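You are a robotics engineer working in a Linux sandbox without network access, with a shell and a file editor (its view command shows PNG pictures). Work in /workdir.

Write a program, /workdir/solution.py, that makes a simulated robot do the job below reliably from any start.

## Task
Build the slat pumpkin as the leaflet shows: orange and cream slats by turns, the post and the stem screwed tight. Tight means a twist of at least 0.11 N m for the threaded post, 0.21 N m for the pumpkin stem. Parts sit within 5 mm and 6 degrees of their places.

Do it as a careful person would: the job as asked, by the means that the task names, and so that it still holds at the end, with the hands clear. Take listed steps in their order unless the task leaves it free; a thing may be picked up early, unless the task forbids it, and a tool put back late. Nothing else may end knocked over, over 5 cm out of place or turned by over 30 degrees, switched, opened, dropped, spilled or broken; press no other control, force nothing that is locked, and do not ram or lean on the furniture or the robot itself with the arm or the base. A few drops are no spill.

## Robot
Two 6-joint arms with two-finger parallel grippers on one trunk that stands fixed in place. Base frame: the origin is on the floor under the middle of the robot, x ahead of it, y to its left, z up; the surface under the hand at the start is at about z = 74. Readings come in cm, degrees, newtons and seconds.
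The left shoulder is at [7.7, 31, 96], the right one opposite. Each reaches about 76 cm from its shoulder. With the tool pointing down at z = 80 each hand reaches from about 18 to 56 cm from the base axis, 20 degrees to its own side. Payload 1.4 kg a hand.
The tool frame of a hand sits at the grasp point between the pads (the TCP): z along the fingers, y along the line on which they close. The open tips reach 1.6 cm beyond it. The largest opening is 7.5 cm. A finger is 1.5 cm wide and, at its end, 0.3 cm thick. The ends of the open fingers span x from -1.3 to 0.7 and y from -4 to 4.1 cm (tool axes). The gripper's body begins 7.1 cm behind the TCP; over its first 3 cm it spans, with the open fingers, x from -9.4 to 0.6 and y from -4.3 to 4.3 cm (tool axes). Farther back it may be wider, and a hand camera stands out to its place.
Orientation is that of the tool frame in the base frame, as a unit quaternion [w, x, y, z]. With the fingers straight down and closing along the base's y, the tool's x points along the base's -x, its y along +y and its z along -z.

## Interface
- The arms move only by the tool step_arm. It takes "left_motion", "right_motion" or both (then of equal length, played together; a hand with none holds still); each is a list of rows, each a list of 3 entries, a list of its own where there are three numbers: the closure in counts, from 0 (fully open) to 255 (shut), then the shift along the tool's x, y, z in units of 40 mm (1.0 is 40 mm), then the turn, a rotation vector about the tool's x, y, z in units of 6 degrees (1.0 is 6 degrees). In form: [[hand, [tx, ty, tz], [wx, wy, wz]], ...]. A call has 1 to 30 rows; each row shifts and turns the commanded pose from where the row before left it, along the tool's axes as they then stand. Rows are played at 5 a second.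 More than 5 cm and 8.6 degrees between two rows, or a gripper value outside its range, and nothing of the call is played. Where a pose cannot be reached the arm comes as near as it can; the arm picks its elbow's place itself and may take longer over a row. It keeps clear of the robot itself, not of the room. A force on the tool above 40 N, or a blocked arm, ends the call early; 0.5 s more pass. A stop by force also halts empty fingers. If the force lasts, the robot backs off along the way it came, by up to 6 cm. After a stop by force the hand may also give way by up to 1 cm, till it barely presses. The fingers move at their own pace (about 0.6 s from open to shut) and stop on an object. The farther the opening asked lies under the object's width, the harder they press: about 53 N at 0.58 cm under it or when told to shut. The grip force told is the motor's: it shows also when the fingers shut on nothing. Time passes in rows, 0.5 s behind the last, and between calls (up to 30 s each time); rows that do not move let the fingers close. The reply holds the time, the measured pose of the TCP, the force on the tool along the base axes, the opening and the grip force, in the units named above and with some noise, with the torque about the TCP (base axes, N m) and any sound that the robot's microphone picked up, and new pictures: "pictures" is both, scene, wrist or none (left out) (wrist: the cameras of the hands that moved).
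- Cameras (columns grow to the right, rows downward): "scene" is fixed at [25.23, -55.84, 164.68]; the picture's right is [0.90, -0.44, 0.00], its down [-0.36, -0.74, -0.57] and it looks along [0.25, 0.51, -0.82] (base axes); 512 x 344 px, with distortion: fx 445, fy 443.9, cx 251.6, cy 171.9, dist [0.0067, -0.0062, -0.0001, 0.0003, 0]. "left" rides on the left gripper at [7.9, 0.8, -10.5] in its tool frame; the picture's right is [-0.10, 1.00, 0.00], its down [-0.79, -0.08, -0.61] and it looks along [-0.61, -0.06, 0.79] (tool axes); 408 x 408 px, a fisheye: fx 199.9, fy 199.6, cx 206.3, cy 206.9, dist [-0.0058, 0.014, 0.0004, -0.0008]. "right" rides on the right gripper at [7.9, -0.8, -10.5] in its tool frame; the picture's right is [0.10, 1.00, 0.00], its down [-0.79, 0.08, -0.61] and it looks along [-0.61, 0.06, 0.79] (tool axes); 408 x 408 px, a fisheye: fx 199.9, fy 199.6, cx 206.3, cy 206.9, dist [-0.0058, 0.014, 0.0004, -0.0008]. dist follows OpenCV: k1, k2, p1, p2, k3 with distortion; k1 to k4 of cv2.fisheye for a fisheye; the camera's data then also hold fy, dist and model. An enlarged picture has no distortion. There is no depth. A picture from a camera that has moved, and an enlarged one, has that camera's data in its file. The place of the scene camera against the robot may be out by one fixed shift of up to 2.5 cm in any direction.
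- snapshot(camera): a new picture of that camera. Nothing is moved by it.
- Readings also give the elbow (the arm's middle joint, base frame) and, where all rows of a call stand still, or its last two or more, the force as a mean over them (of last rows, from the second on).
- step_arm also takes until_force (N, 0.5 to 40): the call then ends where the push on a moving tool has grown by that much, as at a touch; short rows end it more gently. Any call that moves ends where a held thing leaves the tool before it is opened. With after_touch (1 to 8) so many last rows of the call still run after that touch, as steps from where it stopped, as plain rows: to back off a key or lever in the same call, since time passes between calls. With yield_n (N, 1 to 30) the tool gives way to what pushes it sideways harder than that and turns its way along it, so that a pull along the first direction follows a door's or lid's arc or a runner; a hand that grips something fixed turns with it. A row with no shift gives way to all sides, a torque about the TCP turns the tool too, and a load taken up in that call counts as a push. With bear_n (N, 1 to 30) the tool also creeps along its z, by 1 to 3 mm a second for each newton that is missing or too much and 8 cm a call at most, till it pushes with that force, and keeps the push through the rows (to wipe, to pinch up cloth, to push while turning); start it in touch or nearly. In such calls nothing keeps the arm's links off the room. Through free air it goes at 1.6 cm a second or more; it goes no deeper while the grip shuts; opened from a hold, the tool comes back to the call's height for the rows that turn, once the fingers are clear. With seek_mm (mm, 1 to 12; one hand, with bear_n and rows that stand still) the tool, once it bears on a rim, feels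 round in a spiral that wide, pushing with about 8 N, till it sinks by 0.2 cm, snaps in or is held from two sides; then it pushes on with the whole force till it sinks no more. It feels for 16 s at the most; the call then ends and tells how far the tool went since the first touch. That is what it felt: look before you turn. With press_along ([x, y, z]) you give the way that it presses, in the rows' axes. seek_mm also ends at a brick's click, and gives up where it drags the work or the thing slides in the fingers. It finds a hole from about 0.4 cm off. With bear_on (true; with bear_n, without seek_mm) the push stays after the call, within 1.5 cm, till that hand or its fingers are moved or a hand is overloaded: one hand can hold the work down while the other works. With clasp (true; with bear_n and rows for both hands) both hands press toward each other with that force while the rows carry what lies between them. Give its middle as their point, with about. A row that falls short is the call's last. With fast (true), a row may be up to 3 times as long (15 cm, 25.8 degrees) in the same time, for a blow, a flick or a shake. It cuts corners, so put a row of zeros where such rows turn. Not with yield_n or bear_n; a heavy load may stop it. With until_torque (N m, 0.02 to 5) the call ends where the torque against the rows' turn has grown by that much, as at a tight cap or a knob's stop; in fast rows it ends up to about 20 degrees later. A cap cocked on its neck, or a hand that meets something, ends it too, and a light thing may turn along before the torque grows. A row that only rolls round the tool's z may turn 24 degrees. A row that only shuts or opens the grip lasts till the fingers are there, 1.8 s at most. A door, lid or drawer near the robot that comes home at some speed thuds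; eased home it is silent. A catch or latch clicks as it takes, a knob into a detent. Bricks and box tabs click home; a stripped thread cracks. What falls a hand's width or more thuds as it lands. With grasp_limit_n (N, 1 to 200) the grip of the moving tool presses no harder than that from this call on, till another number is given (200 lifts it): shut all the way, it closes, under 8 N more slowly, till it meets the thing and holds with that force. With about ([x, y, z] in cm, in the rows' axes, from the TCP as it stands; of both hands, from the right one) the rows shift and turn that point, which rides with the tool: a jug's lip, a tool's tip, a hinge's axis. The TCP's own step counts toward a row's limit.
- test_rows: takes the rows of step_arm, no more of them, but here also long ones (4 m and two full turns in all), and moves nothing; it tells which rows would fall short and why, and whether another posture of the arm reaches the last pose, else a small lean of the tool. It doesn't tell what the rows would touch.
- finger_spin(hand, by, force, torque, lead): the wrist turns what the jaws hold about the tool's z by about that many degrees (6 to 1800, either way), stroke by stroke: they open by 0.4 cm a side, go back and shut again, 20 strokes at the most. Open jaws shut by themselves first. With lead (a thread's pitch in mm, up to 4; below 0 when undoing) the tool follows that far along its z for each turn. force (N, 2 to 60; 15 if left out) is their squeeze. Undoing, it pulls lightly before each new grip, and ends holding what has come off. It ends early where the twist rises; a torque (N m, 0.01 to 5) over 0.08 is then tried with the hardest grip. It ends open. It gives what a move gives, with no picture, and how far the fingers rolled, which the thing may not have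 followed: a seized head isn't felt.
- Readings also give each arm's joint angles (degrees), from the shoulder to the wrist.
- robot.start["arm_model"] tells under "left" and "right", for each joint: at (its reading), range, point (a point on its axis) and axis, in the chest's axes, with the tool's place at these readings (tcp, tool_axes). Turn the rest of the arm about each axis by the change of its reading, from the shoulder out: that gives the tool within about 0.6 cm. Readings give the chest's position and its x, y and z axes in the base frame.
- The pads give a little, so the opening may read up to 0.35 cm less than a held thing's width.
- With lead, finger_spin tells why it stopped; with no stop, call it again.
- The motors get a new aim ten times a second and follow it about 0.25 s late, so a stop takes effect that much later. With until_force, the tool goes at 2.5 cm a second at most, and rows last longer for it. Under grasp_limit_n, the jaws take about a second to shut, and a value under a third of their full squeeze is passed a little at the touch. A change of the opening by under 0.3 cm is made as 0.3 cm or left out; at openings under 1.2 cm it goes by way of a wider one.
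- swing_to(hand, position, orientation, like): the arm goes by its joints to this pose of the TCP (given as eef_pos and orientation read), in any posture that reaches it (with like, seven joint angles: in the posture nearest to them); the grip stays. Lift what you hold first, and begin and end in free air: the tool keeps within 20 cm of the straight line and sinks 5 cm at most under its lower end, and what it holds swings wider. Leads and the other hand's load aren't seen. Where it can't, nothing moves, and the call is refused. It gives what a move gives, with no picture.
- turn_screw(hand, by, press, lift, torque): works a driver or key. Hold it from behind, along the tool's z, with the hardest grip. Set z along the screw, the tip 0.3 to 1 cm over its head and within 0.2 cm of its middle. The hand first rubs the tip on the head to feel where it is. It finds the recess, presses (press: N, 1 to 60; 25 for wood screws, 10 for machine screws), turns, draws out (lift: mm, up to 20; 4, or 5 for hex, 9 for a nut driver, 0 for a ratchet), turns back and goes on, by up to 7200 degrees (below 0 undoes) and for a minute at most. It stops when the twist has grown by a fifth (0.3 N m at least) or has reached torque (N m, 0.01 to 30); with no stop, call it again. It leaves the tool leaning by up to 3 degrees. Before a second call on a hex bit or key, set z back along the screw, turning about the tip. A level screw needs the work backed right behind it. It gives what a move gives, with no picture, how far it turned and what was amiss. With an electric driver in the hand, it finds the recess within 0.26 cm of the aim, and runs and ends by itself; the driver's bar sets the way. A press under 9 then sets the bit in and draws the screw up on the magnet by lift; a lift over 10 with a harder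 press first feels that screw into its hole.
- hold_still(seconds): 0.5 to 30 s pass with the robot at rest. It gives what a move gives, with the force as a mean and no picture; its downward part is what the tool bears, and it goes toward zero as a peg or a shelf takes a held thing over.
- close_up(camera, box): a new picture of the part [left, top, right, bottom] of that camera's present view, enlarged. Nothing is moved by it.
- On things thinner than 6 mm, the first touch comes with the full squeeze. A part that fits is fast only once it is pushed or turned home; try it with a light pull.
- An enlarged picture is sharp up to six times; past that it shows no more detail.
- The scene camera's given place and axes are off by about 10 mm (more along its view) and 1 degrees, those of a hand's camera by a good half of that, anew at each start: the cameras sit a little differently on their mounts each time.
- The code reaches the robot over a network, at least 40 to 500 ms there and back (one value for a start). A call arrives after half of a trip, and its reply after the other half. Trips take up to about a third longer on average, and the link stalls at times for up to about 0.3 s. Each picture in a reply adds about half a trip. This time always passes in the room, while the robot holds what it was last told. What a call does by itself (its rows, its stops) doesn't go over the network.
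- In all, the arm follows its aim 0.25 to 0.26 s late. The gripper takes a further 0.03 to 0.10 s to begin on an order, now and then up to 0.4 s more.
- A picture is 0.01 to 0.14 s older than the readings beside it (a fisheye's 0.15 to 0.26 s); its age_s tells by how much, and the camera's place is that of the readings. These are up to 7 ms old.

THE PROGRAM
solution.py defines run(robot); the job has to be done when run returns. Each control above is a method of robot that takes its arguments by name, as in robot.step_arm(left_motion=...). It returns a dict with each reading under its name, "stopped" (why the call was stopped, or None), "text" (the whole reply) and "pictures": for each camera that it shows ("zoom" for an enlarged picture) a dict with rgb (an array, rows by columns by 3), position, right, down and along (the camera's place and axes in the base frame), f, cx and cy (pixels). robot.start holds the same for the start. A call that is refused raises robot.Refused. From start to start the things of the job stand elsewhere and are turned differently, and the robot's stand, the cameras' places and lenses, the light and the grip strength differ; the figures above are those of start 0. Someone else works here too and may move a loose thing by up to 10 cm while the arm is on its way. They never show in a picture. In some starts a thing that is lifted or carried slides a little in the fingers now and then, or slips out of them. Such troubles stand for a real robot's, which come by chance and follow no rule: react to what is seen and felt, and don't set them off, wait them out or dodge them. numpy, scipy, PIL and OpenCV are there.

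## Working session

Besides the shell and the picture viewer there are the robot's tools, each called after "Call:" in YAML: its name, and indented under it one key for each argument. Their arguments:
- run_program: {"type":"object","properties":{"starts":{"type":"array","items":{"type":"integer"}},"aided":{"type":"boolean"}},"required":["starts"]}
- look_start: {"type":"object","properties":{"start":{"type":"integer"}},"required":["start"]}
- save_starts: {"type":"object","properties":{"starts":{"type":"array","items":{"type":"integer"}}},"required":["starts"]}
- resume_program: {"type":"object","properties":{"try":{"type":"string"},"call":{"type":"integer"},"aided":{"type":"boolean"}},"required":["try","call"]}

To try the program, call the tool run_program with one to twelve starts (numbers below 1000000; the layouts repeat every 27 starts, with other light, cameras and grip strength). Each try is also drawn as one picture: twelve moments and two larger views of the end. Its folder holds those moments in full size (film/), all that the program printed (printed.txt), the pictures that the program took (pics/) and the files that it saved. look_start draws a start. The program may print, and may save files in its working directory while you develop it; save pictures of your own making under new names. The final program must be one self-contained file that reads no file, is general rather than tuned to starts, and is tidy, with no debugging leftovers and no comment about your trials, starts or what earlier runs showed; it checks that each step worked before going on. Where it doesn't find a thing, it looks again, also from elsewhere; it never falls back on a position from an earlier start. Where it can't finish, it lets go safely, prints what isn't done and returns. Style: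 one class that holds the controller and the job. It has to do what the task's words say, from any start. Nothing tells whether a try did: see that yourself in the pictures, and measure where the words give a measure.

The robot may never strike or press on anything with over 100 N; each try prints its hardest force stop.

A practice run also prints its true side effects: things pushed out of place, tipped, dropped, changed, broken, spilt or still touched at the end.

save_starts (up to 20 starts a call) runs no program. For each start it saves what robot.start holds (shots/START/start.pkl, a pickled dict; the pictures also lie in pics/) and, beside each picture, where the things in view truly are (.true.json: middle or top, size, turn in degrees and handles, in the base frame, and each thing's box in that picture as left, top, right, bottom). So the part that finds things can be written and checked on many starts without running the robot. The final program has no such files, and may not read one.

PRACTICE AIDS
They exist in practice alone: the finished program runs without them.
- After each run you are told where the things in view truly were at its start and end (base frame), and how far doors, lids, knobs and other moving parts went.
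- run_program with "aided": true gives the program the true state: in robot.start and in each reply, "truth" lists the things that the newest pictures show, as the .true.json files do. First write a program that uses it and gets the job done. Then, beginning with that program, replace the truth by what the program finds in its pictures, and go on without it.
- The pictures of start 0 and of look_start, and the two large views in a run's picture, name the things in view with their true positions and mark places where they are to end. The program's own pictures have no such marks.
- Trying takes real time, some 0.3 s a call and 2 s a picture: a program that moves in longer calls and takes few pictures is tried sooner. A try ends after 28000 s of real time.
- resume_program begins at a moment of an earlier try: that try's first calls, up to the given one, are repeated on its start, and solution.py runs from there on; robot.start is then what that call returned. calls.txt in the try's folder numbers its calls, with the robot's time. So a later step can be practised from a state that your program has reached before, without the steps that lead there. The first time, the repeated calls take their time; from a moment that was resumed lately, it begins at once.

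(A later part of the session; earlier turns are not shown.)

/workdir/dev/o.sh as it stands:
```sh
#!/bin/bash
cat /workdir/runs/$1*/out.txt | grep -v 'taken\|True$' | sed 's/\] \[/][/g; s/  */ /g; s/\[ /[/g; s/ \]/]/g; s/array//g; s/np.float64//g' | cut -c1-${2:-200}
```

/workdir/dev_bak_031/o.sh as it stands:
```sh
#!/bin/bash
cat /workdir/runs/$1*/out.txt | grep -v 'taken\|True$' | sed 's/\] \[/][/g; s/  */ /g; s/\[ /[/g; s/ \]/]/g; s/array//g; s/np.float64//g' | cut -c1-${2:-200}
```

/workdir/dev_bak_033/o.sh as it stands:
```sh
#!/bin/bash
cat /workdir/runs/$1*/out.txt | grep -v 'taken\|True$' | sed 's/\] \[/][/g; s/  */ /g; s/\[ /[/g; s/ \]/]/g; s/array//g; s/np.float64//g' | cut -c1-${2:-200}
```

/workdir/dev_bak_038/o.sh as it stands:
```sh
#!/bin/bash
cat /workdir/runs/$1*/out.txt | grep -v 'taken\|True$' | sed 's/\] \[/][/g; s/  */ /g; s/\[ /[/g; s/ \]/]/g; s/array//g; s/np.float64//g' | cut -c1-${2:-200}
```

```bash
cd /workdir/dev; cat f_job.py; cat c_disc.py | sed -n 1,400p
```

```text
    # ---- The whole job ----

    def let_go(self, arm):
        """Sets down whatever the hand holds, beside the pumpkin, and parks the hand."""
        if arm.load is not None and self.holds(arm):
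            self.lift(arm, 3)
            spot = tool_pose([34, 24 * arm.side, TABLE], 0, np.degrees(np.arccos(-self.hand(arm)[2, 2])))
            self.travel(arm, shifted(spot, (self.hang(arm, spot) + 2) * UP))
            self.lift(arm, -2.3, pace=0.4)
        if arm is self.busy:
            self.release(arm, min(7.5, self.width(arm) + 1.5))
            self.lift(arm, 5)
            self.park(arm)

    def steps(self):
        return [('the disc', self.place_disc), ('the post', self.fit_post),
                ('the orange slats', lambda: self.fit_slats('orange')),
                ('the cream slats', lambda: self.fit_slats('cream')),
                ('the leaf cap', self.fit_cap), ('the stem', self.fit_stem)]

    def build(self):
        steps, troubles = self.steps(), (RuntimeError, LookupError, ValueError, cv2.error, self.robot.Refused)
        try:
            while steps:
                steps[0][1]()
                steps.pop(0)
            print('The pumpkin is built.')
        except troubles as trouble:
            print(f'Stopped: {trouble}. Not done: {", ".join(name for name, _ in steps)}.')
        for arm in sorted((self.left, self.right), key=lambda arm: arm is not self.busy):
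            try:
                self.let_go(arm)
            except troubles as trouble:
                print(f'The {arm.name} hand could not be parked: {trouble}.')

    # ---- Step 1: the disc ----

    def ready_hands(self):
        """Parks both hands, after a look at their fingers against the bare table."""
        for arm in (self.left, self.right):
            for x, y, yaw in ((25, 25, -50), (28, 22, -20), (26, 18, -70)):
                self.travel(arm, tool_pose([x, y * arm.side, 88], yaw * arm.side, 0))
                if self.sight_fingers(arm):
                    break
        self.calibrate()

    def find_disc(self):
        """Searches the table for the disc and measures its place. Gives the hand that is nearer to it."""
        for x, y, yaw in ((49, -1, 0), (49, 1, 0), (36, 10, 0), (36, -10, 0), (60, 8, -20), (60, -8, 20)):
            arm, middle = self.left if y > 0 else self.right, np.array([x, y, DISC_TOP])
            self.travel(arm, self.viewing_pose(arm, middle, yaw, 15, 103))
            score, pose = find_slots(self.close_up(arm, circle(middle, 21), 0), middle, 15, step=0.16)
            if score < 0.15 or pose[0, 3] > TABLE_END - DISC_RADIUS:
                continue
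            self.disc_moved(pose)
            arm = self.left if pose[1, 3] > 0 else self.right
            for pitch, height, doubt in ((25, 99, 6), (30, 90, 3)):
                place = self.disc[:3, 3]
                self.travel(arm, self.viewing_pose(arm, place, self.facing(arm, place), pitch, height))
                if self.sight_disc(arm, doubt) is None:
                    break
                self.calibrate()
            else:
                return arm
        raise RuntimeError('the disc was not found')

    def drag_disc(self, arm):
        """Takes the disc by its stud and slides it to the work spot. Gives whether it kept hold of it."""
        stud, yaw = self.disc[:3, 3] + 0.2 * UP, self.facing(arm, self.disc[:3, 3])

        def grip(pitch, up=0.0):
            return pointing(stud - 0.2 * outward(yaw) + up * UP, yaw, pitch)

        pitch = self.least_pitch(arm, lambda pitch: grip(pitch, 4), range(16, 56, 2))
        if pitch is None:
            raise RuntimeError('the disc is out of reach')
        arm.closure = closure_for(3.2)
        self.glide(arm, grip(pitch, 5), rest=0)
        self.land(arm, grip(pitch, 2), grip(pitch), pace=0.5)
        self.settle(arm, grip(pitch))
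        gripped = 0.35 < self.set_fingers(arm, 0) < 1.2
        if gripped:
            hand, start = self.hand(arm), self.disc[:3, 3]
            straight = np.clip(start[0] - 42, 0, 6)
            self.glide(arm, shifted(hand, [-straight, 0, 0]), shifted(hand, WORK_SPOT - start), pace=1.0, rest=3)
            self.disc_moved(shifted(self.disc, gap(hand, self.hand(arm))[:3] * [1, 1, 0]))
            gripped = self.holds(arm)
        self.set_fingers(arm, 3.2)
        self.lift(arm, 4)
        arm.closure = closure_for(7.5)
        return gripped

    def sight_disc_all_round(self, arm):
        """Sights the disc from postures like those in which the hand will work. Gives whether it is there."""
        facing = self.facing(arm, WORK_SPOT)
        views = ((-45, 20, 97), (0, 30, 88), (-50, 10, 90), (-100, 12, 93), (10, 5, 87), (60, 15, 89), (100, 12, 92))
        seen = 0
        for swerve, pitch, height in views:
            pose = self.viewing_pose(arm, self.disc[:3, 3], facing + swerve * arm.side, pitch, height)
            if seen:
                self.swing(arm, self.within_reach(arm, pose), rest=2, pace=3.5)
            else:
                self.travel(arm, pose)
            seen += self.sight_disc(arm, 2.0 if seen else 6.0) is not None
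            if seen == 1:
                self.calibrate()
            if not seen or length(self.disc[:3, 3] - WORK_SPOT) > 2.8:
                return False
        return seen >= 5

    def place_disc(self):
        """Slides the disc to the work spot and calibrates both arms on it."""
        self.ready_hands()
        for _ in range(5):
            arm = self.find_disc()
            other = self.left if arm is self.right else self.right
            if self.drag_disc(arm) and self.sight_disc_all_round(arm) and self.sight_disc_all_round(other):
                self.calibrate()
                return
        raise RuntimeError('the disc did not come to the work spot')

    # ---- Keeping track of the work: the disc with all that is on it ----

    def slot_pose(self, slot, disc=None):
        """The pose of a slat that sits in this slot."""
        return (self.disc if disc is None else disc) @ upright([0, 0, 0], 36 * slot)

    def sight_slots(self, view, doubt, yaw_doubt, least=0.3):
        """Measures the disc's pose by its empty slots and its rim. None if it is not near its last place."""
        for slot in self.filled:
            cover(view, carry(self.slot_pose(slot), SLAT_EDGES[:, 0]))
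        if self.top is POST:
            cover(view, carry(self.disc, POST_EDGES[:, 0]))
        slots = slot_edges([slot for slot in range(10) if slot not in self.filled])
        edges = np.vstack([slots, DISC_EDGES])
        poses = poses_about(self.disc, doubt, doubt, yaw_doubt)
        guess = poses[outline_scores(view, edges, poses, 0.12).argmax()]
        guess = fit_outline(view, edges, guess, [1, 1, 0.2, 0.4, 0.4, 5], (0.25, 0.15))[0]
        pose, share, _ = fit_outline(view, slots, guess, [0.3, 0.3, 0.1, 0.3, 0.3, 1], (0.15, 0.1), dark=True)
        if share < 0.5 or outline_scores(view, edges, [pose], 0.12)[0] < least:
            return None
        self.disc = upright([*pose[:2, 3], DISC_TOP], heading(pose[:3, 0]))
        return pose

    def sight_top(self, view, doubt, yaw_doubt):
        """Measures the disc's pose by the top of the pumpkin. None if it is not near its last place."""
        edges = np.vstack([in_slots(SHOULDER_EDGES, self.filled), STUD_EDGES])
        if self.top is CAP:
            edges = np.vstack([moved_edges(CAP_SEAT, CAP_EDGES), cut(STUD_EDGES, CAP_TOP)])
        elif self.top is STEM:
            edges = moved_edges(CAP_SEAT, CAP_EDGES)
            cover(view, carry(self.disc, STEM_EDGES[:, 0] + CAP_TOP * UP))
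        poses = poses_about(self.disc, doubt, doubt, yaw_doubt)
        guess = poses[outline_scores(view, edges, poses, 0.12).argmax()]
        pose, share, _ = fit_outline(view, edges, guess, [0.5, 0.5, 0.2, 0.4, 0.4, 3], (0.25, 0.15, 0.1),
                                     pivot=(0, 0, POST_LENGTH))
        if share < 0.4 or outline_scores(view, edges, [pose], 0.12)[0] < 0.42:
            return None
        self.disc = upright([*carry(pose, [0, 0, POST_LENGTH])[:2], DISC_TOP], heading(pose[:3, 0]))
        return pose

    def sight_work(self, view, doubt, yaw_doubt=9):
        """Measures the disc's pose by what shows best at this stage."""
        pose = self.sight_top(view, doubt, yaw_doubt) if len(self.filled) > 3 else None
        if pose is None and len(self.filled) < 10:
            pose = self.sight_slots(view, doubt, yaw_doubt)
        if pose is None:
            raise LookupError('the disc is not where it was')
        return pose

    def work_points(self):
        """Points round what shows the disc's pose best at this stage."""
        top, rim = circle(self.disc[:3, 3] + 12.5 * UP, 7.5), circle(self.disc[:3, 3], DISC_RADIUS + 1)
        return rim if len(self.filled) <= 3 else top if len(self.filled) == 10 else np.vstack([top, rim])

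    def free_hand(self):
        """The empty hand that suits the work's place best."""
        return min((arm for arm in (self.left, self.right) if arm.load is None),
                   key=lambda arm: -arm.side * self.disc[1, 3] - 3 * (arm is self.busy))

    def search_work(self, view):
        """Searches a picture for the work, far round its last place and at any turn."""
        edges = np.vstack([DISC_EDGES, slot_edges(range(10)) if self.top is None else POST_EDGES,
                           in_slots(cut(SLAT_EDGES, 8.0)[::2], self.filled)])
        poses = poses_about(self.disc, 11, 11, 15, step=0.5, yaw_step=5)
        guess = poses[outline_scores(view, edges, poses, 0.25).argmax()]
        edges = np.vstack([edges, slot_edges([slot for slot in range(10) if slot not in self.filled])])
        poses = poses_about(guess, 0.5, 0.5, 180, step=0.25)
        turns = np.abs(wrap(heading(poses[:, :3, 0].T) - heading(self.disc[:3, 0])))
        self.disc = poses[(outline_scores(view, edges, poses, 0.13) - 0.0004 * turns).argmax()]
        self.sight_work(view, 1.0, 90 if self.top is CAP or self.top is STEM else 9)

    def find_work(self):
        """Looks for the work from above, and if need be from two more sides."""
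        arm, last = self.free_hand(), self.disc
        for swerve in (0, 50, -50):
            middle = carry(last, [0, 0, 6])
            self.travel(arm, self.viewing_pose(arm, middle, self.facing(arm, middle) + swerve, 10, 104))
            try:
                self.search_work(self.close_up(arm, np.vstack([circle(middle + z * UP, 18) for z in (-6, 6)]), 0))
                self.sight_work(self.close_up(arm, self.work_points(), 4), 1.0)
                return
            except LookupError:
                self.disc = last
        raise RuntimeError('the disc was not found again')

    def turn_needed(self):
        """How far the work has to turn for the next slot to point the way that is wanted."""
        if self.next_slot is None:
            return 0.0
        slot, yaw = self.next_slot
        return wrap(yaw - heading(self.slot_pose(slot)[:3, 0]))

    def well_placed(self, leeway=1.0):
        """Whether the work stands near the work spot, where the hand can get at the next slot."""
        if self.next_slot is None:
            return length(self.disc[:3, 3] - WORK_SPOT) < 2.0 * leeway
        rim = carry(self.slot_pose(self.next_slot[0]), [DISC_RADIUS, 0, 0])
        return (length(self.disc[:3, 3] - SLAT_SPOT) < 3.0 * leeway and abs(self.turn_needed()) < 12 * leeway
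                and rim[0] > NEAREST_RIM - leeway)

    def move_work(self, arm):
        """Lifts the work by its top and sets it down at the work spot, turned for the next slot."""
        spin = np.clip(self.turn_needed(), -80, 80)
        facing = self.facing(arm, self.disc[:3, 3]) - spin / 2
        height, width = self.top.handle

        def grip(up=0.0):
            end = carry(self.disc, [0, 0, height])
            lean = self.within_reach(arm, tool_pose(end + 4 * UP, facing, 6))[:3, :3]
            return frame(end + up * UP, lean) @ frame([0, 0, -FINGER_END[2]])

        arm.closure = closure_for(width + 2.4)
        self.travel(arm, grip(4))
        self.sight_work(self.close_up(arm, self.work_points(), 2), 1.6)
        self.land(arm, grip(2.3), grip(), pace=0.5)
        self.settle(arm, grip())
        if abs(self.set_fingers(arm, 0) - width) < 0.4:
            hand = self.hand(arm)
            goal = upright(WORK_SPOT if self.next_slot is None else SLAT_SPOT, heading(self.disc[:3, 0]) + spin)
            down = goal @ inverse(self.disc) @ hand
            self.glide(arm, shifted(hand, 2.5 * UP), shifted(down, 2.5 * UP), pace=0.8, rest=2)
            if self.holds(arm):
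                self.glide(arm, down, start=shifted(down, 2.5 * UP), pace=0.3)
                self.disc = goal
        self.release(arm, width + 2.4)
        self.glide(arm, shifted(self.hand(arm), 4 * UP), pace=1.0, rest=2)
        self.sight_work(self.close_up(arm, self.work_points(), 6), 2.4, 15)

    def arrange_work(self):
        """Sees to it that the work is well placed."""
        for _ in range(6):
            if self.well_placed():
                return
            arm = self.free_hand()
            try:
                if self.top is None:
                    self.drag_disc(arm)
                    self.find_work()
                else:
                    self.move_work(arm)
            except LookupError:
                self.find_work()
        raise RuntimeError('the disc could not be brought to the work spot')

    def persist(self, action, *arguments):
        """Does the action. Where the work is not at its place, fetches it back and begins the action anew."""
        for _ in range(4):
            try:
                return action(*arguments)
            except LookupError:
                self.lift(self.busy, 3)
                self.find_work()
                self.arrange_work()
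        raise RuntimeError('the disc cannot be kept in sight')
```

```bash
cd /workdir/dev; for p in cap stem post; do echo == $p; for d in /workdir/runs/0[2-4]*_start*; do [ -f $d/out.txt ] || continue; r=$(basename $d); ./o.sh $r | grep "held $p True" | sed 's/.*True //' | tr -d '[]' | awk -v r=$r '{n++; if ($3<-0.45||$3>0.45) printf "%s#%d(%s %s %s | %s %s %s) ", r,n,$1,$2,$3,$4,$5,$6}'; done; echo; done; ls /workdir/runs | grep -c start; grep -l "held thing left" /workdir/runs/*/out.txt | head -30
```

```text
== cap
024_start3#1(-0.57 -0.16 -0.03-0.65 | 2.19 3.23 ) 027_start3#1(-0.14 -0.05 -0.050.1 | 1.58 0.41 ) 030_start2#1(0.01 0.02 -0.0.71 | 0.12 -0.31 ) 030_start2#2(-0.03 -0.02 -0.01-0.98 | 0.16 -0.06 ) 030_start5#1(-0.11 -0.02 -0.01-0.08 | -0.23 -0.23 ) 030_start5#2(-0.03 0.01 -0.01-0.19 | 0.15 -0.36 ) 030_start8#1(0.63 -0.22 -0.240.35 | 0.37 1.58 ) 031_start1#2(0. -0.01 -0.-0.17 | -0.03 0.03 ) 031_start1#4(-0. -0. -0.0.2 | 0.03 0.17 ) 031_start12#2(-0. -0. -0.0.2 | 0.03 0.17 ) 033_start12#3(-0.04 0. -0.01-0.07 | 0.04 -0.37 ) 033_start17#1(0.09 0.01 -0.110.57 | 0.46 0.05 ) 033_start6#2(-0.01 -0.01 -0.010.19 | 0.05 0.06 ) 035_start16#2(0. -0.01 -0.0.08 | -0. -0.06 ) 035_start3#2(-0.01 -0.01 -0.0.2 | 0.15 0.08 ) 035_start4#1(0.32 0.03 -0.050.54 | 0.34 7.61 ) 035_start9#2(-0.02 -0.01 -0.-0.09 | 0.11 -0.12 ) 037_start27#3(0.01 -0. -0.01-0.01 | -0.04 -0.05 ) 037_start40#3(0.01 0. -0.-0.03 | -0.09 0.24 ) 037_start47#2(0.01 -0. -0.-0.07 | -0.06 0.05 ) 038_start37#3(-0.01 -0. -0.01-0.23 | 0.09 -0.13 ) 038_start45#1(-0.1 -0.04 -0.030.2 | 0.32 -0.48 ) 038_start45#4(0.03 0.01 -0.020.24 | -0.15 0.16 ) 038_start48#5(0. -0.01 -0.01-0.23 | 0.12 0.03 ) 038_start50#2(-0.02 -0.01 -0.-0.09 | 0.13 -0.2 ) 038_start50#3(-0.01 0. -0.-0.07 | 0.19 -0.32 ) 038_start52#2(-0.02 -0. -0.0.3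 | -0.03 -0.07 ) 038_start52#3(0.01 0. -0.0.18 | -0.15 0.03 ) 038_start59#1(-0.08 -0.02 -0.02-0.09 | 0.12 0.33 ) 038_start59#2(-0. 0.01 -0.0.13 | 0.04 -0.03 ) 038_start62#1(0.52 -0.18 -0.190.3 | 0.67 0.18 ) 038_start65#2(-0. 0. -0.0.06 | 0.04 -0.05 ) 039_start45#1(-0.14 -0.05 -0.040.45 | 0.4 -0.67 ) 039_start45#2(-0. -0. -0.-0.06 | -0.05 0.02 ) 039_start45#3(-0.01 -0.01 -0.010.07 | 0.14 0.01 ) 039_start49#2(-0. 0.01 -0.-0.04 | -0.13 0.09 ) 039_start55#2(-0. 0. -0.0.07 | 0.08 0.05 ) 039_start55#3(0.01 0. -0.0.08 | -0.03 0.02 ) 039_start56#3(-0.02 -0.02 -0.02-0.25 | -0.15 0.08 ) 039_start57#2(-0. -0. -0.-0.03 | 0.03 -0.02 ) 039_start60#1(-0.04 -0.01 -0.01-0.2 | 0.2 1.55 ) 039_start60#2(-0.03 0. -0.020.35 | 0.13 0.03 ) 039_start66#4(-0.03 -0.01 -0.010.17 | -0.11 -0.05 ) 039_start73#1(0. 0.01 -0.010.23 | 0.05 -0.38 ) 044_start110#2(-0. -0. -0.0.04 | 0.04 -0.02 ) 044_start111#1(-0.26 -0.11 -0.0.21 | 1.19 -0.2 ) 044_start111#2(-0.03 -0. -0.0.03 | 0.24 -0.19 ) 044_start112#2(-0.01 0. -0.010.36 | 0.04 -0.03 ) 044_start113#2(-0.04 0. -0.010.27 | -0.11 -0.15 ) 044_start113#3(0. 0.01 -0.01-0.11 | 0.04 -0.27 ) 045_start114#1(-0.27 -0.05 -0.030.34 | 0.38 0.07 ) 045_start114#2(-0.01 -0. -0.0.16 | 0.04 0.03 ) 045_start114#3(-0.01 0.02 -0.02-0.13 | 0.07 -0.26 ) 045_start116#1(0.1 -0.02 -0.030.21 | 0.39 0.33 ) 045_start141#2(-0.01 0.01 -0.01-0.11 | 0.05 -0.17 ) 045_start141#3(-0.02 0. -0.010.16 | 0.09 0.04 ) 045_start161#2(-0.02 -0.01 -0.-0.01 | 0.02 -0.03 ) 046_start115#1(-0.02 0. -0.11-0.36 | 0.19 -0.19 ) 046_start115#2(0.02 0. -0.-0.22 | 0.06 0.05 ) 046_start115#3(0. -0.01 -0.-0.21 | -0.02 -0.05 ) 046_start117#2(0.02 -0.02 -0.01-0.15 | -0.12 0.04 ) 046_start118#1(0.23 0.09 -0.020.07 | -0.52 -0.35 ) 046_start118#2(-0.01 -0.01 -0.010.04 | 0.14 -0.3 ) 046_start118#3(-0.01 -0.01 -0.01-0.09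 | -0.01 0.01 ) 046_start122#2(0.01 0.01 -0.010.23 | -0.08 0.01 ) 046_start123#1(-0.02 0.06 -0.070.46 | 0.16 0.22 ) 046_start125#1(0.02 0. -0.030.51 | 0.59 -0. ) 046_start126#2(-0. -0.01 -0.-0.04 | 0.02 0. ) 046_start127#1(0.45 0.02 -0.04-0.11 | 0.31 1.12 ) 046_start127#3(0.02 0.01 -0.0.37 | -0.02 0.14 ) 046_start128#3(0.02 -0. -0.02-0.2 | -0.14 -0.32 ) 047_start203022#2(0. -0. -0.01-0.03 | -0. 0.02 ) 047_start203022#3(-0.01 -0.01 -0.-0.09 | 0.05 -0.09 ) 047_start280236#1(-0.25 -0.09 -0.040.33 | 1.26 -0.81 ) 047_start280236#3(0.01 0.01 -0.-0.23 | -0.08 -0.22 ) 047_start443367#2(0.01 0. -0.01-0.08 | -0.06 -0.07 ) 047_start443367#3(0. -0. -0.0.06 | -0.01 0.02 ) 047_start454701#2(0.03 -0.02 -0.02-0.72 | -0.02 0.27 ) 047_start637114#1(0.17 0. -0.01-0.12 | -0.04 0.38 ) 047_start637114#2(-0.01 0. -0.-0.02 | 0.03 -0.01 ) 047_start660568#3(0.02 -0.01 -0.010.01 | 0.01 -0.13 ) 047_start826630#2(-0.01 -0. -0.0.07 | 0.06 0.03 ) 047_start940595#1(0.03 0.03 -0.10.27 | 0.41 -0.43 ) 047_start940595#3(-0.01 -0.01 -0.020.1 | 0.09 -0.23 ) 047_start94447#1(-0.01 0. -0.02-0.02 | 0.45 0.06 ) 
== stem
030_start2#1(0.32 0.05 -0.030.39 | -4.83 -0.29 ) 030_start5#2(0.05 0. -0.020.15 | -2.6 0.11 ) 030_start8#2(0. -0.01 -0.040.34 | 1.13 -0.91 ) 031_start1#3(-0.11 0.03 -0.-0.14 | 0.12 -0.06 ) 031_start1#5(0.04 0.06 -0.040.02 | 0.2 -0.02 ) 031_start1#7(0.13 -0.01 -0.030.22 | 0.01 0.31 ) 031_start1#9(0.07 0. -0.020.19 | 0.1 -0.24 ) 031_start1#10(-0.01 0. -0.0.12 | 0.15 -0.11 ) 031_start1#11(0.03 -0. -0.010.05 | 0.13 1.01 ) 031_start1#14(0.18 -0.02 -0.060.12 | 0.17 0.08 ) 031_start1#17(0.09 0. -0.030.08 | 0.25 -0.33 ) 031_start1#19(-0. -0. -0.0.06 | 0.09 -0.08 ) 031_start1#20(0.08 -0.01 -0.020.14 | 0.13 -0.5 ) 031_start1#21(0.06 0.01 -0.030.18 | 0.14 0.22 ) 031_start1#24(0.17 0. -0.070.11 | 0.2 -0.63 )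 031_start1#26(0.07 -0.03 -0.020.07 | 0.01 -0.35 ) 031_start1#27(-0.19 0.01 -0.02-0.17 | -1.33 0.57 ) 031_start12#2(0.13 -0.01 -0.030.22 | 0.01 0.31 ) 031_start12#4(0.07 0. -0.020.19 | 0.1 -0.24 ) 031_start12#5(-0.01 0. -0.0.12 | 0.15 -0.11 ) 031_start12#6(0.03 -0. -0.010.05 | 0.13 1.01 ) 031_start12#9(0.18 -0.02 -0.060.12 | 0.17 0.08 ) 031_start12#12(0.09 0. -0.030.08 | 0.25 -0.33 ) 031_start12#14(-0. -0. -0.0.06 | 0.09 -0.08 ) 031_start12#15(0.08 -0.01 -0.020.14 | 0.13 -0.5 ) 031_start12#16(0.06 0.01 -0.030.18 | 0.14 0.22 ) 031_start12#19(0.17 0. -0.070.11 | 0.2 -0.63 ) 031_start19#2(0.07 -0.03 -0.020.07 | 0.01 -0.35 ) 031_start19#3(-0.19 0.01 -0.02-0.17 | -1.33 0.57 ) 033_start12#1(0.07 0.06 -0.040.51 | -0.22 22.76 ) 033_start12#2(0.01 -0. -0.0.42 | -0.13 0.17 ) 033_start12#4(0.01 -0.01 -0.010.09 | 0.08 0.38 ) 033_start17#1(0.02 0.07 -0.060.65 | -0.1 21.44 ) 033_start6#2(0.07 -0.04 -0.080.01 | 0.01 21.56 ) 035_start16#1(0.08 -0.03 -0.030.01 | -0.04 -11.73 ) 035_start16#4(0.02 -0.01 -0.02-0.49 | -0. -4.33 ) 035_start16#5(0.03 0.02 -0.010.36 | 0.1 5.98 ) 035_start3#2(0.04 0.01 -0.04-0.12 | 0.11 0.85 ) 035_start3#3(0.12 0.01 -0.010.02 | -0.95 0.19 ) 035_start4#3(0.04 -0.03 -0.01-0.09 | -0.11 -6.51 ) 035_start9#1(0.01 -0.02 -0.090.02 | 0.03 27.16 ) 036_start9#1(0.03 -0.02 -0.060.3 | -0.13 -14.92 ) 036_start9#2(0.01 -0.01 -0.-0.07 | -0.04 -1.9 ) 036_start9#3(-0.01 0. -0.-0.04 | 0.06 -0.4 ) 037_start27#1(0.53 -0.13 -0.01-0.27 | -0.19 11.02 ) 037_start27#2(0.06 -0.01 -0.01-0.14 | -0.06 -0.45 ) 037_start38#1(0.68 0.04 -0.110.01 | 0.15 11.42 ) 037_start38#2(0.12 -0.02 -0.02-0.6 | -1.04 -11.59 ) 037_start40#1(0.12 -0.02 -0.030.05 | -0.11 -0.55 ) 037_start41#1(-0.01 0. -0.01-0.08 | -0.01 12.29 ) 037_start41#3(0.02 -0.02 -0.0.04 | -0.03 -0.02 ) 037_start42#1(0.13 0.05 -0.020.49 |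 -0.07 -8.33 ) 037_start42#3(0.01 -0.01 -0.-0.01 | 0.03 0.17 ) 037_start47#1(0.05 -0. -0.05-0.29 | 0.04 0.98 ) 037_start47#2(0.03 -0. -0.010.16 | -0.13 7.87 ) 038_start37#1(-0.01 0.04 -0.070.23 | -0.05 11.93 ) 038_start45#1(-0.01 0.01 -0.02-0.14 | 0.02 14.45 ) 038_start45#2(0.01 -0.02 -0.010.07 | -0.05 9.54 ) 038_start48#1(0.33 -0.06 -0.21-0.45 | -1.17 13.59 ) 038_start50#2(0.01 -0.01 -0.01-0.45 | -0.05 -0.48 ) 038_start50#4(-0.01 -0. -0.0.05 | 0.2 0.43 ) 038_start50#5(0.03 0.01 -0.01-0.07 | 0.08 0.02 ) 038_start51#1(-0.06 0. -0.020.25 | 0.01 -5.28 ) 038_start51#5(0.03 0.03 -0.010.22 | 0.02 7.7 ) 038_start59#1(0.08 -0.03 -0.020.11 | -0.12 -11.38 ) 038_start59#2(0.02 0.02 -0.0.05 | -0.09 0.85 ) 038_start59#3(-0.01 0. -0.01-0.03 | -0.07 0.79 ) 038_start62#2(0.01 0.01 -0.02-0.13 | 0.08 3.37 ) 038_start62#3(-0.01 0.01 -0.-0.01 | 0.09 0.95 ) 038_start62#4(-0. 0. -0.0.06 | 0.06 0.27 ) 038_start62#5(0.01 -0. -0.-0.16 | 0.03 0.36 ) 038_start65#1(0.69 0.01 -0.01-0.11 | -0.19 10.85 ) 038_start65#2(0.08 -0.02 -0.02-0.11 | -0.19 0. ) 039_start45#1(-0.1 -0.01 -0.01-0.2 | -0.84 14.36 ) 039_start49#1(0.15 0. -0.0.39 | -1.94 -6.73 ) 039_start49#3(0.01 -0. -0.0.03 | -0.01 -1.03 ) 039_start55#4(0.02 -0.01 -0.-0.02 | 0.06 -0.21 ) 039_start56#1(0.07 -0.08 -0.10.03 | -0.97 -11.24 ) 039_start56#3(0.03 0.03 -0.010.03 | -0.15 -7.99 ) 039_start57#3(-0.04 -0. -0.-0.08 | -0.06 -0.07 ) 039_start60#2(0.21 0.04 -0.12-0.04 | -0.08 -1.61 ) 039_start60#3(0. 0.01 -0.01-0.04 | -0.02 -0.89 ) 039_start60#4(0. 0.04 -0.01-0.15 | -0.1 -9.56 ) 039_start66#1(0.03 0.04 -0.050.34 | -0.08 22.72 ) 039_start66#3(-0. -0. -0.0.23 | -0. 0.33 ) 039_start71#1(-0.02 -0. -0.050.17 | 0.04 21.61 ) 039_start71#2(-0.01 0.01 -0.-0.06 | -0.03 -0.68 ) 039_start71#3(0. 0. -0.010.02 | -0. 0.04 ) 039_start73#1(-0.01 -0.09 -0.02-0.07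 | -0.01 -10.82 ) 039_start73#4(-0.01 0. -0.-0.08 | 0.14 0.01 ) 039_start73#5(-0.01 -0.01 -0.010.14 | 0.08 -0.32 ) 044_start110#1(0.1 -0.03 -0.04-0.18 | -0.14 25.56 ) 044_start113#1(-0.01 -0.03 -0.030.12 | -0.08 -10.21 ) 044_start113#2(-0. 0.06 -0.0.2 | -0.02 8.99 ) 045_start107#1(0.11 0.04 -0.030.09 | -0.12 12.83 ) 045_start107#2(0.09 -0.06 -0.06-0.02 | -0.07 10.85 ) 045_start114#2(-0.01 0. -0.-0.07 | -0.12 -1.4 ) 045_start116#1(0.38 0.02 0.66-0.57 | -1.09 -0.65 ) 045_start116#2(0.14 0.02 -0.12-0.22 | 0.11 4.23 ) 045_start120#1(-0. 0.03 -0.030.26 | -0.11 22.92 ) 045_start121#1(0.22 -0.08 -0.03-0.12 | -0.13 1.08 ) 045_start121#3(0.02 -0. -0.01-0.09 | -1.04 0.21 ) 045_start124#1(0.07 -0.01 -0.110.14 | 0.01 29.73 ) 045_start141#3(0.07 0.02 -0.050.27 | -1.12 -10.97 ) 045_start141#4(0.4 0.08 -0.260.06 | 0.11 -1.98 ) 045_start148#3(-0.01 -0. -0.0.04 | -0.06 -0.6 ) 045_start161#1(-0.01 -0.01 -0.08-0.17 | 0.05 9.71 ) 045_start161#4(0.02 -0.01 -0.0.07 | -0.02 -0.41 ) 045_start94#1(-0.02 -0.03 -0.04-0.06 | -0.15 -0.55 ) 046_start115#1(0.05 0.01 -0.060.19 | 0.02 28.11 ) 046_start115#2(-0.03 0.02 -0.010.7 | 0.66 1.51 ) 046_start117#1(-0. 0.03 -0.020.42 | -0.07 26.36 ) 046_start117#2(0.01 -0. -0.010.16 | -0.06 0.8 ) 046_start118#1(-0.04 0.03 -0.110.26 | 0.01 12.06 ) 046_start119#3(0.11 -0.04 -0.01-0.22 | -0.16 10.54 ) 046_start119#4(0.01 0.02 -0.03-0.15 | -0.72 -8.48 ) 046_start122#1(0.09 0. -0.030.1 | -0.14 18.95 ) 046_start122#2(0.01 -0. -0.0.05 | -0.12 -2.72 ) 046_start122#3(0.02 0. -0.010.03 | -0.13 -1.3 ) 046_start123#1(0.11 0.04 -0.0.46 | -0.93 -4.82 ) 046_start125#1(0.05 0.07 -0.070.42 | -0.18 26.51 ) 046_start126#1(0.01 -0.05 -0.04-0.07 | -0.05 21.82 ) 046_start126#4(0.01 -0.01 -0.01-0.35 | -0.79 0.03 ) 046_start127#1(-0.03 -0.04 -0.08-0.1 | -0.09 10.83 ) 046_start128#2(0.05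 -0.01 -0.010.03 | -0.06 7.18 ) 047_start203022#1(-0.01 -0.04 -0.090.07 | -0.01 -15.76 ) 047_start443367#1(0.36 0.03 -0.03-0.03 | -0.17 11.38 ) 047_start54024#1(-0.12 -0.03 -0.05-0.17 | 0.07 -8.92 ) 047_start54024#3(-0. -0. -0.-0.19 | -0.02 3.89 ) 047_start637114#1(0.15 -0.04 -0.010.04 | -1.93 -12.2 ) 047_start637114#2(0.03 0.02 -0.02-0.18 | 0.04 -7.14 ) 047_start637114#4(0.15 0.03 -0.080.16 | -0.14 -0.97 ) 047_start660568#3(0.02 0. -0.010.22 | -0.09 0.27 ) 047_start660568#5(0.09 -0.01 -0.020.05 | -1.94 0.97 ) 047_start826630#3(-0.08 -0.02 -0.-0.19 | 0.09 0.23 ) 047_start94447#3(-0.05 0.05 -0.010.02 | 0.07 10.82 ) 
== post
028_start1#1(-0.26 -0.01 -0.150.04 | 2.94 -0.03 ) 029_start0#1(0.08 -0.03 -0.1-0.2 | -0.74 0.13 ) 029_start0#4(0.12 -0.02 -0.16-0.09 | -0.14 0.41 ) 029_start1#2(-0.04 0.03 -0.040.12 | -0.81 -0.26 ) 029_start1#5(0.07 -0.05 -0.09-0.29 | -2.64 0.42 ) 029_start1#7(0.14 -0.01 -0.04-0.06 | -0.34 0.2 ) 029_start13#1(0.07 -0.05 -0.09-0.29 | -2.64 0.42 ) 029_start13#3(0.14 -0.01 -0.04-0.06 | -0.34 0.2 ) 029_start21#1(0.04 0.07 -0.030.36 | -2.71 -0.98 ) 029_start21#3(0.31 -0.03 -0.1-0.09 | 0.34 0.14 ) 030_start2#1(0.11 0.08 -0.060.27 | -1.41 0.4 ) 030_start5#1(0.2 -0.03 -0.18-0.22 | -0.69 -0.06 ) 030_start5#3(0.01 -0.01 -0.03-0. | -0.05 -0.09 ) 030_start8#1(0.11 0.06 -0.040.43 | -0.04 0.38 ) 030_start8#2(0.1 -0.02 -0.14-0.04 | 0.07 0.89 ) 031_start1#3(-0.03 0.03 -0.010.11 | -1.83 -0.42 ) 031_start1#6(-0.07 -0. -0.150.07 | 1.72 0.01 ) 031_start1#7(-0.4 0.01 0.730.04 | 1.98 -0.96 ) 031_start1#14(0.34 0.02 -0.080.08 | -0.04 0.23 ) 031_start1#16(0.01 0. -0.050.04 | 0.01 -0.3 ) 031_start1#18(0.17 0.01 -0.080.07 | 0. -0.19 ) 031_start1#19(0.29 0.03 -0.350.4 | 0.02 0.11 ) 031_start1#20(-0.02 0. -0.010.03 | -0.15 -0.02 ) 031_start12#2(-0.07 -0. -0.150.07 | 1.72 0.01 ) 031_start12#3(-0.4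 0.01 0.730.04 | 1.98 -0.96 ) 031_start12#10(0.34 0.02 -0.080.08 | -0.04 0.23 ) 031_start16#2(0.01 0. -0.050.04 | 0.01 -0.3 ) 031_start16#4(0.17 0.01 -0.080.07 | 0. -0.19 ) 031_start19#1(0.29 0.03 -0.350.4 | 0.02 0.11 ) 031_start19#2(-0.02 0. -0.010.03 | -0.15 -0.02 ) 031_start3#1(0.37 -0.05 -0.36-0.04 | 0.36 0.92 ) 031_start6#1(0.06 0.23 -0.071.31 | 1.7 -0.62 ) 031_start6#4(0.01 0. -0.-0. | 0.22 0.14 ) 033_start12#1(0.11 0.09 -0.090.65 | -0.22 -0.11 ) 033_start12#2(0.04 -0.01 -0.06-0.01 | 0.16 -0.2 ) 033_start16#2(0.01 -0.01 -0.02-0.05 | 0.18 0.26 ) 033_start16#4(-0. -0.02 -0.-0.07 | -0.04 0.04 ) 033_start16#5(0.01 -0. -0.04-0.02 | 0.19 0.08 ) 033_start17#1(0.1 -0.02 -0.12-0.11 | 0.08 -0.2 ) 033_start17#2(0.02 0.01 -0.020.11 | 0.19 -0.24 ) 033_start17#3(-0.02 0. -0.010.06 | 0.31 -0.1 ) 033_start26#2(-0.02 0. -0.020.04 | 0.66 0.05 ) 033_start26#3(-0. -0.01 -0.02-0.05 | 0.28 -0.21 ) 033_start3#1(0.07 0.06 -0.170.55 | 0.18 0.36 ) 033_start3#3(-0.04 -0.03 -0.-0.11 | 0.07 -0.2 ) 033_start6#2(0.04 0. -0.040.05 | 0.04 0.56 ) 033_start6#6(-0.15 0.01 -0.03-0.03 | 0.13 0.65 ) 033_start6#8(-0.35 -0.01 -0.-0.02 | 1.36 0.74 ) 033_start6#10(-0.33 0. -0.020.05 | 0.84 -0.39 ) 033_start6#14(-0.36 0.01 -0.04-0.01 | 1.63 -0.47 ) 033_start6#16(-0.31 0.01 -0.04-0.03 | 0.81 -0.39 ) 033_start6#18(-0.04 -0. -0.02-0.02 | 0.39 -0.22 ) 033_start6#22(0.13 -0.01 -0.190.01 | 0.12 0.04 ) 033_start6#24(-0.01 -0.01 -0.030.02 | 0.36 0.31 ) 035_start16#1(0.11 -0.05 -0.040.02 | -0.01 -0.09 ) 035_start16#4(-0.01 -0.01 -0.02-0.02 | -0.03 -0.09 ) 035_start16#5(0.05 0.01 -0.040.08 | 0.33 0.13 ) 035_start26#3(-0.01 0.03 -0.060.14 | 0.49 0.2 ) 035_start3#2(0.02 -0. -0.040.07 | -0.19 0.05 ) 035_start3#3(-0.03 -0.01 -0.02-0.01 | 0.24 -0.01 ) 035_start4#1(0.09 -0.13 -0.04-0.4 | 0.04 -0.12 ) 035_start4#2(0.02 -0. -0.03-0.02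 | 0.18 -0.26 ) 035_start7#1(0.05 -0.04 -0.040.13 | 0.15 0.06 ) 035_start9#1(0.11 -0.01 -0.20.34 | -0.06 -0.07 ) 037_start27#1(-0.04 0.06 -0.010.55 | 0.05 -0.58 ) 037_start27#2(0.05 -0.01 -0.080. | 0.32 0.04 ) 037_start27#3(0.04 0. -0.060.05 | 0.13 0.18 ) 037_start38#2(0.03 0.01 -0.050.07 | 0.51 0.07 ) 037_start38#4(0.04 0.01 -0.01-0.01 | 0.07 -0.32 ) 037_start40#1(0.23 -0.17 -0.23-0.55 | 0.19 0.81 ) 037_start40#2(0.03 -0.01 -0.05-0.03 | 0.31 0.14 ) 037_start40#5(-0.03 -0. -0.01-0.03 | 0.14 0.04 ) 037_start40#7(-0.05 0. -0.020.01 | 0.27 -0.06 ) 037_start41#4(-0.01 -0. -0.01-0.07 | 0.15 -0.23 ) 037_start42#1(0.23 -0.12 -0.13-0.41 | 0.17 0.11 ) 037_start42#2(0.03 -0. -0.040.05 | 0.33 0.64 ) 037_start42#3(0. -0.01 -0.010.01 | 0.1 0.05 ) 037_start42#5(0.02 -0. -0.03-0. | -0.05 0.03 ) 037_start47#1(0.12 -0.05 -0.09-0.16 | 0.05 -0.47 ) 037_start47#2(0.09 0.02 -0.120.21 | 0.41 -0.19 ) 037_start47#3(0.03 0.02 -0.030.14 | 0.31 -0.31 ) 038_start37#1(0.17 0.02 -0.190.17 | -0.11 0.13 ) 038_start37#2(0.01 -0.01 -0.03-0.02 | 0.18 0.43 ) 038_start37#3(0. -0.02 -0.03-0.09 | 0.22 0.79 ) 038_start37#4(0.01 -0.01 -0.04-0.01 | 0.23 0.29 ) 038_start37#5(0.03 -0. -0.03-0.02 | 0.12 0.41 ) 038_start45#1(0.19 0.02 -0.070.42 | 0.07 0.34 ) 038_start48#1(0.29 0.04 -0.290.32 | -0.18 -0.07 ) 038_start49#1(0.91 0.02 -0.390.42 | -3.42 -2.36 ) 038_start50#2(0.02 -0.01 -0.04-0.02 | 0.07 -0.19 ) 038_start50#6(0.09 -0.01 -0.15-0.16 | -0.53 -0.23 ) 038_start51#1(0.13 -0.05 -0.1-0.09 | -0.43 0.64 ) 038_start51#2(-0.01 -0.01 -0.01-0.04 | 0.28 0.82 ) 038_start51#3(0.03 -0.01 -0.03-0. | 0.15 0.42 ) 038_start52#1(0.38 -0.13 -0.29-0.45 | -0.51 0.1 ) 038_start52#3(0. -0. -0.07-0.05 | -0.17 -0.13 ) 038_start52#6(-0.06 0.01 -0.010.18 | 0.05 0.01 ) 038_start52#8(-0.04 -0.01 -0.03-0.05 | 0.4 -0.17 ) 038_start59#1(0.01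 -0.05 -0.050.08 | 0.02 0.07 ) 038_start59#4(0.04 0.01 -0.050.09 | 0.08 0.04 ) 038_start62#1(-0.08 0.06 -0.0.49 | 0.19 0.31 ) 038_start62#2(0.04 0. -0.060.1 | 0.16 0.18 ) 038_start62#3(0.01 -0.02 -0.02-0.01 | 0.07 0.3 ) 038_start65#1(0.28 0.08 -0.060.3 | -0.4 0.31 ) 038_start65#2(0.01 -0. -0.02-0.02 | 0.02 0.5 ) 038_start65#3(0.06 -0.01 -0.07-0.03 | -0.28 0.36 ) 039_start45#1(0.19 -0.05 -0.110.02 | 0.14 0.65 ) 039_start49#1(0.86 0.03 -0.390.37 | -1.42 1.81 ) 039_start49#2(0.04 -0. -0.06-0. | 0.46 -0.35 ) 039_start49#3(0.09 0.02 -0.0.13 | 0.26 -0.05 ) 039_start55#1(0.12 0.14 -0.230.85 | 0.53 0.54 ) 039_start55#2(0.02 -0. -0.01-0.04 | 0.07 0.81 ) 039_start56#1(-0.01 0.23 -0.011.38 | -0.55 -0.13 ) 039_start56#3(-0.03 -0.01 -0.010.02 | 0.12 -0.16 ) 039_start56#5(0.03 0.01 -0.030.24 | 0.11 -0.04 ) 039_start56#8(0.01 -0.01 -0.01-0.02 | 0.04 0.23 ) 039_start57#2(0.01 0. -0.030.03 | 0.13 -0.24 ) 039_start60#1(0.18 -0. -0.-0.02 | -0.2 0.14 ) 039_start60#2(0.04 0. -0.050.08 | -0.14 0.07 ) 039_start60#4(0.02 0. -0.02-0.03 | -0.08 -0.18 ) 039_start66#1(0.12 0.02 -0.030.09 | -0.42 -0.26 ) 039_start66#3(0.09 0.01 -0.040.08 | -0.18 0.11 ) 039_start70#1(0.1 0.03 -0.020.22 | 0.05 0.8 ) 039_start70#2(-0.01 -0.01 -0.-0.01 | 0.11 0.66 ) 039_start70#3(0.01 -0. -0.010.03 | 0.01 0.52 ) 039_start70#4(0. 0.02 -0.0.21 | -0.05 -0.11 ) 039_start71#1(0.08 0.04 -0.070.22 | -0.28 -0.34 ) 039_start71#2(-0. -0.02 -0.-0.06 | -0.04 -0.39 ) 039_start71#3(0.03 -0. -0.05-0.01 | 0.12 -0.33 ) 039_start73#1(0.06 -0.03 -0.030.2 | 0.44 -0.09 ) 039_start73#3(-0.02 -0.01 -0.02-0.09 | 0.02 -0.07 ) 039_start73#4(0.01 -0.01 -0.040. | 0.17 -0.12 ) 044_start107#1(0.07 0.05 -0.170.5 | 0.07 -0.1 ) 044_start110#1(0. 0.06 -0.170.4 | 0.43 0.3 ) 044_start110#3(-0.01 0.02 -0.030.07 | 0.23 -0.11 ) 044_start111#2(0.01 -0.02 -0.050.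 | 0.44 0.04 ) 044_start111#3(0.05 -0.02 -0.06-0.01 | 0.4 -0.05 ) 044_start112#1(0.18 -0.04 -0.03-0.18 | -0.41 -0.26 ) 044_start112#2(0.04 0. -0.070.1 | 0.42 -0.19 ) 044_start112#3(0.02 0.01 -0.030.16 | 0.19 0.12 ) 044_start113#1(0.14 0.08 -0.140.5 | -0.04 0.78 ) 044_start113#2(0.04 0.02 -0.060.05 | -0.26 0.62 ) 044_start113#4(-0.01 0.02 -0.010.06 | 0.35 0.31 ) 044_start114#1(0.15 0.05 -0.050.25 | -0.03 0.15 ) 044_start114#2(0.01 -0.01 -0.01-0.02 | -0.32 0.23 ) 044_start121#1(0.55 0.04 -0.260.47 | -0.21 -0.84 ) 044_start121#3(0.07 -0. -0.060.07 | 0. 0.48 ) 044_start124#1(0.05 0.02 -0.070.44 | -0.03 0.29 ) 044_start124#3(0.04 -0.02 -0.01-0.06 | -0.03 0.27 ) 044_start134#1(-0.01 0.03 -0.070.28 | 0.14 0.12 ) 044_start134#2(-0.04 -0.01 -0.-0.21 | -0.07 0.36 ) 044_start134#4(0.04 0.02 -0.020.1 | 0.11 -0.23 ) 044_start94#1(0.24 -0.03 -0.16-0.06 | -0.04 0.79 ) 045_start107#1(0.08 -0.03 -0.190.25 | 0.5 0.01 ) 045_start114#1(0.08 0.15 -0.030.86 | -0.45 0.46 ) 045_start116#1(0.04 -0.04 -0.12-0.12 | -0.18 0.73 ) 045_start116#3(0.02 -0. -0.01-0.02 | -0.05 0.73 ) 045_start120#1(0.03 0.06 -0.030.45 | -0.11 -0.26 ) 045_start121#1(0.77 -0.09 -0.44-0.14 | -2.87 -0.82 ) 045_start121#2(0.03 0.01 -0.04-0.08 | 0.71 -0.46 ) 045_start121#3(-0.01 -0.01 -0.01-0.44 | 0.19 0.59 ) 045_start124#1(0.13 -0.01 -0.120.18 | 0.02 -0.05 ) 045_start124#3(-0.01 -0.02 -0.01-0.23 | -0.01 -0.49 ) 045_start141#1(0.04 0.02 -0.14-0.01 | -0.18 -0.14 ) 045_start141#2(-0. 0. -0.020.02 | -0.04 -0.02 ) 045_start141#6(0.01 0.03 -0.010.22 | 0.06 0.08 ) 045_start148#1(0.04 -0.1 -0.08-0.33 | 0.21 0.14 ) 045_start148#2(0.02 0. -0.010.05 | 0.07 0.04 ) 045_start161#1(0.03 -0.1 -0.08-0.31 | 0.14 0.59 ) 045_start161#2(0.06 0.01 -0.080.13 | 0.24 0.53 ) 045_start161#3(0. 0.03 -0.010.17 | 0.1 0.19 ) 045_start94#1(0.23 -0.05 -0.18-0.08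 | 0. 0.66 ) 045_start94#4(0.03 -0. -0.030.02 | 0.04 -0.08 ) 046_start115#1(-0. 0.12 -0.050.91 | -0.2 -0.3 ) 046_start117#1(0.09 0.04 -0.090.38 | -0.06 0.08 ) 046_start117#2(0.02 0. -0.02-0.11 | 0.16 0.27 ) 046_start118#1(0.05 -0.06 -0.05-0.06 | 0.15 -0.03 ) 046_start118#2(0. -0.01 -0.01-0.03 | 0.2 0.05 ) 046_start118#4(0. -0.01 -0.020.03 | 0.04 0.03 ) 046_start118#5(0.01 -0. -0.02-0.02 | 0.13 -0.04 ) 046_start119#1(0.22 -0.03 -0.09-0.09 | -0.1 -0.09 ) 046_start119#2(0.01 0.01 -0.010.06 | 0. 0.01 ) 046_start122#1(-0.02 0.05 -0.060.33 | 0.06 -0.44 ) 046_start122#2(-0.01 0. -0.0.06 | -0.01 -0.35 ) 046_start123#2(0.02 0. -0.020.02 | 0.43 -0.25 ) 046_start123#3(-0.11 0.04 -0.020.24 | 1.21 -0.35 ) 046_start123#4(0.08 0.01 -0.020.09 | 0.03 -0.26 ) 046_start125#1(0.2 -0.06 -0.19-0.2 | -0.04 0.39 ) 046_start125#2(0.02 -0.01 -0.05-0.04 | 0.26 0.27 ) 046_start126#1(0.36 -0.08 -0.24-0.04 | -0.33 -0.22 ) 046_start126#2(0.05 -0.02 -0.09-0.01 | 0.37 -0.13 ) 046_start126#3(0.01 -0. -0.060. | 0.58 -0.23 ) 046_start127#1(-0.01 0.06 -0.110.4 | -0.2 0.14 ) 046_start128#1(0.05 0.01 -0.110.21 | 0.27 -0.5 ) 046_start128#2(-0.01 -0. -0.010.02 | 0.17 -0.54 ) 046_start128#3(0.01 -0.01 -0.04-0.04 | 0.29 -0.51 ) 046_start128#4(-0. -0.01 -0.01-0.05 | 0.05 -0.62 ) 047_start203022#2(0.02 0.01 -0.0.05 | -0.09 0.47 ) 047_start203022#3(0.01 0.01 -0.02-0.05 | 0.18 0.3 ) 047_start280236#2(-0. -0.02 -0.02-0.11 | 0.14 -0.33 ) 047_start454701#1(0.07 0. -0.110.21 | 0.09 -0.1 ) 047_start454701#3(0.07 -0.03 -0.17-0.12 | 0.37 0.49 ) 047_start454701#4(-0.02 0. -0.0.04 | 0.17 0.43 ) 047_start54024#1(0.08 -0.03 -0.140.09 | 0.19 -0.08 ) 047_start54024#3(0.1 -0. -0.10.05 | 0.32 0.43 ) 047_start637114#1(0.17 0.09 -0.110.56 | 0.25 0.51 ) 047_start637114#2(0.02 0. -0.040.07 | 0.26 0.43 ) 047_start637114#4(-0.08 0.01 -0.010.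 | 0.39 -0.23 ) 047_start637114#5(0.07 0.01 -0.010.12 | -0.07 -0.11 ) 047_start637114#7(-0.04 -0.01 -0.-0.16 | 0.36 0.57 ) 047_start637114#8(-0.02 0.03 -0.010.33 | 0.12 -0.16 ) 047_start660568#1(0.26 -0.08 -0.21-0.46 | -0.14 0.48 ) 047_start660568#2(0.01 -0. -0.0.03 | 0.01 0.36 ) 047_start660568#3(0.01 0. -0.03-0.01 | 0.22 0.75 ) 047_start826630#1(0.2 0. -0.170.18 | -0.01 -0.26 ) 047_start826630#2(0.03 -0.01 -0.03-0.09 | 0.13 0.02 ) 047_start940595#1(0.1 -0.1 -0.08-0.29 | -0.01 0.47 ) 047_start940595#3(0.11 -0.02 -0.19-0.09 | -0.47 0.16 ) 047_start94447#1(0.08 -0.06 -0.09-0.3 | 0.2 0.16 ) 047_start94447#2(0.03 0.01 -0.030.1 | 0.42 -0.24 ) 047_start94447#3(0.04 0.03 -0.040.14 | 0.15 -0.37 ) 
147
/workdir/runs/037_start45/out.txt
/workdir/runs/039_start45/out.txt
/workdir/runs/047_start454701/out.txt
```

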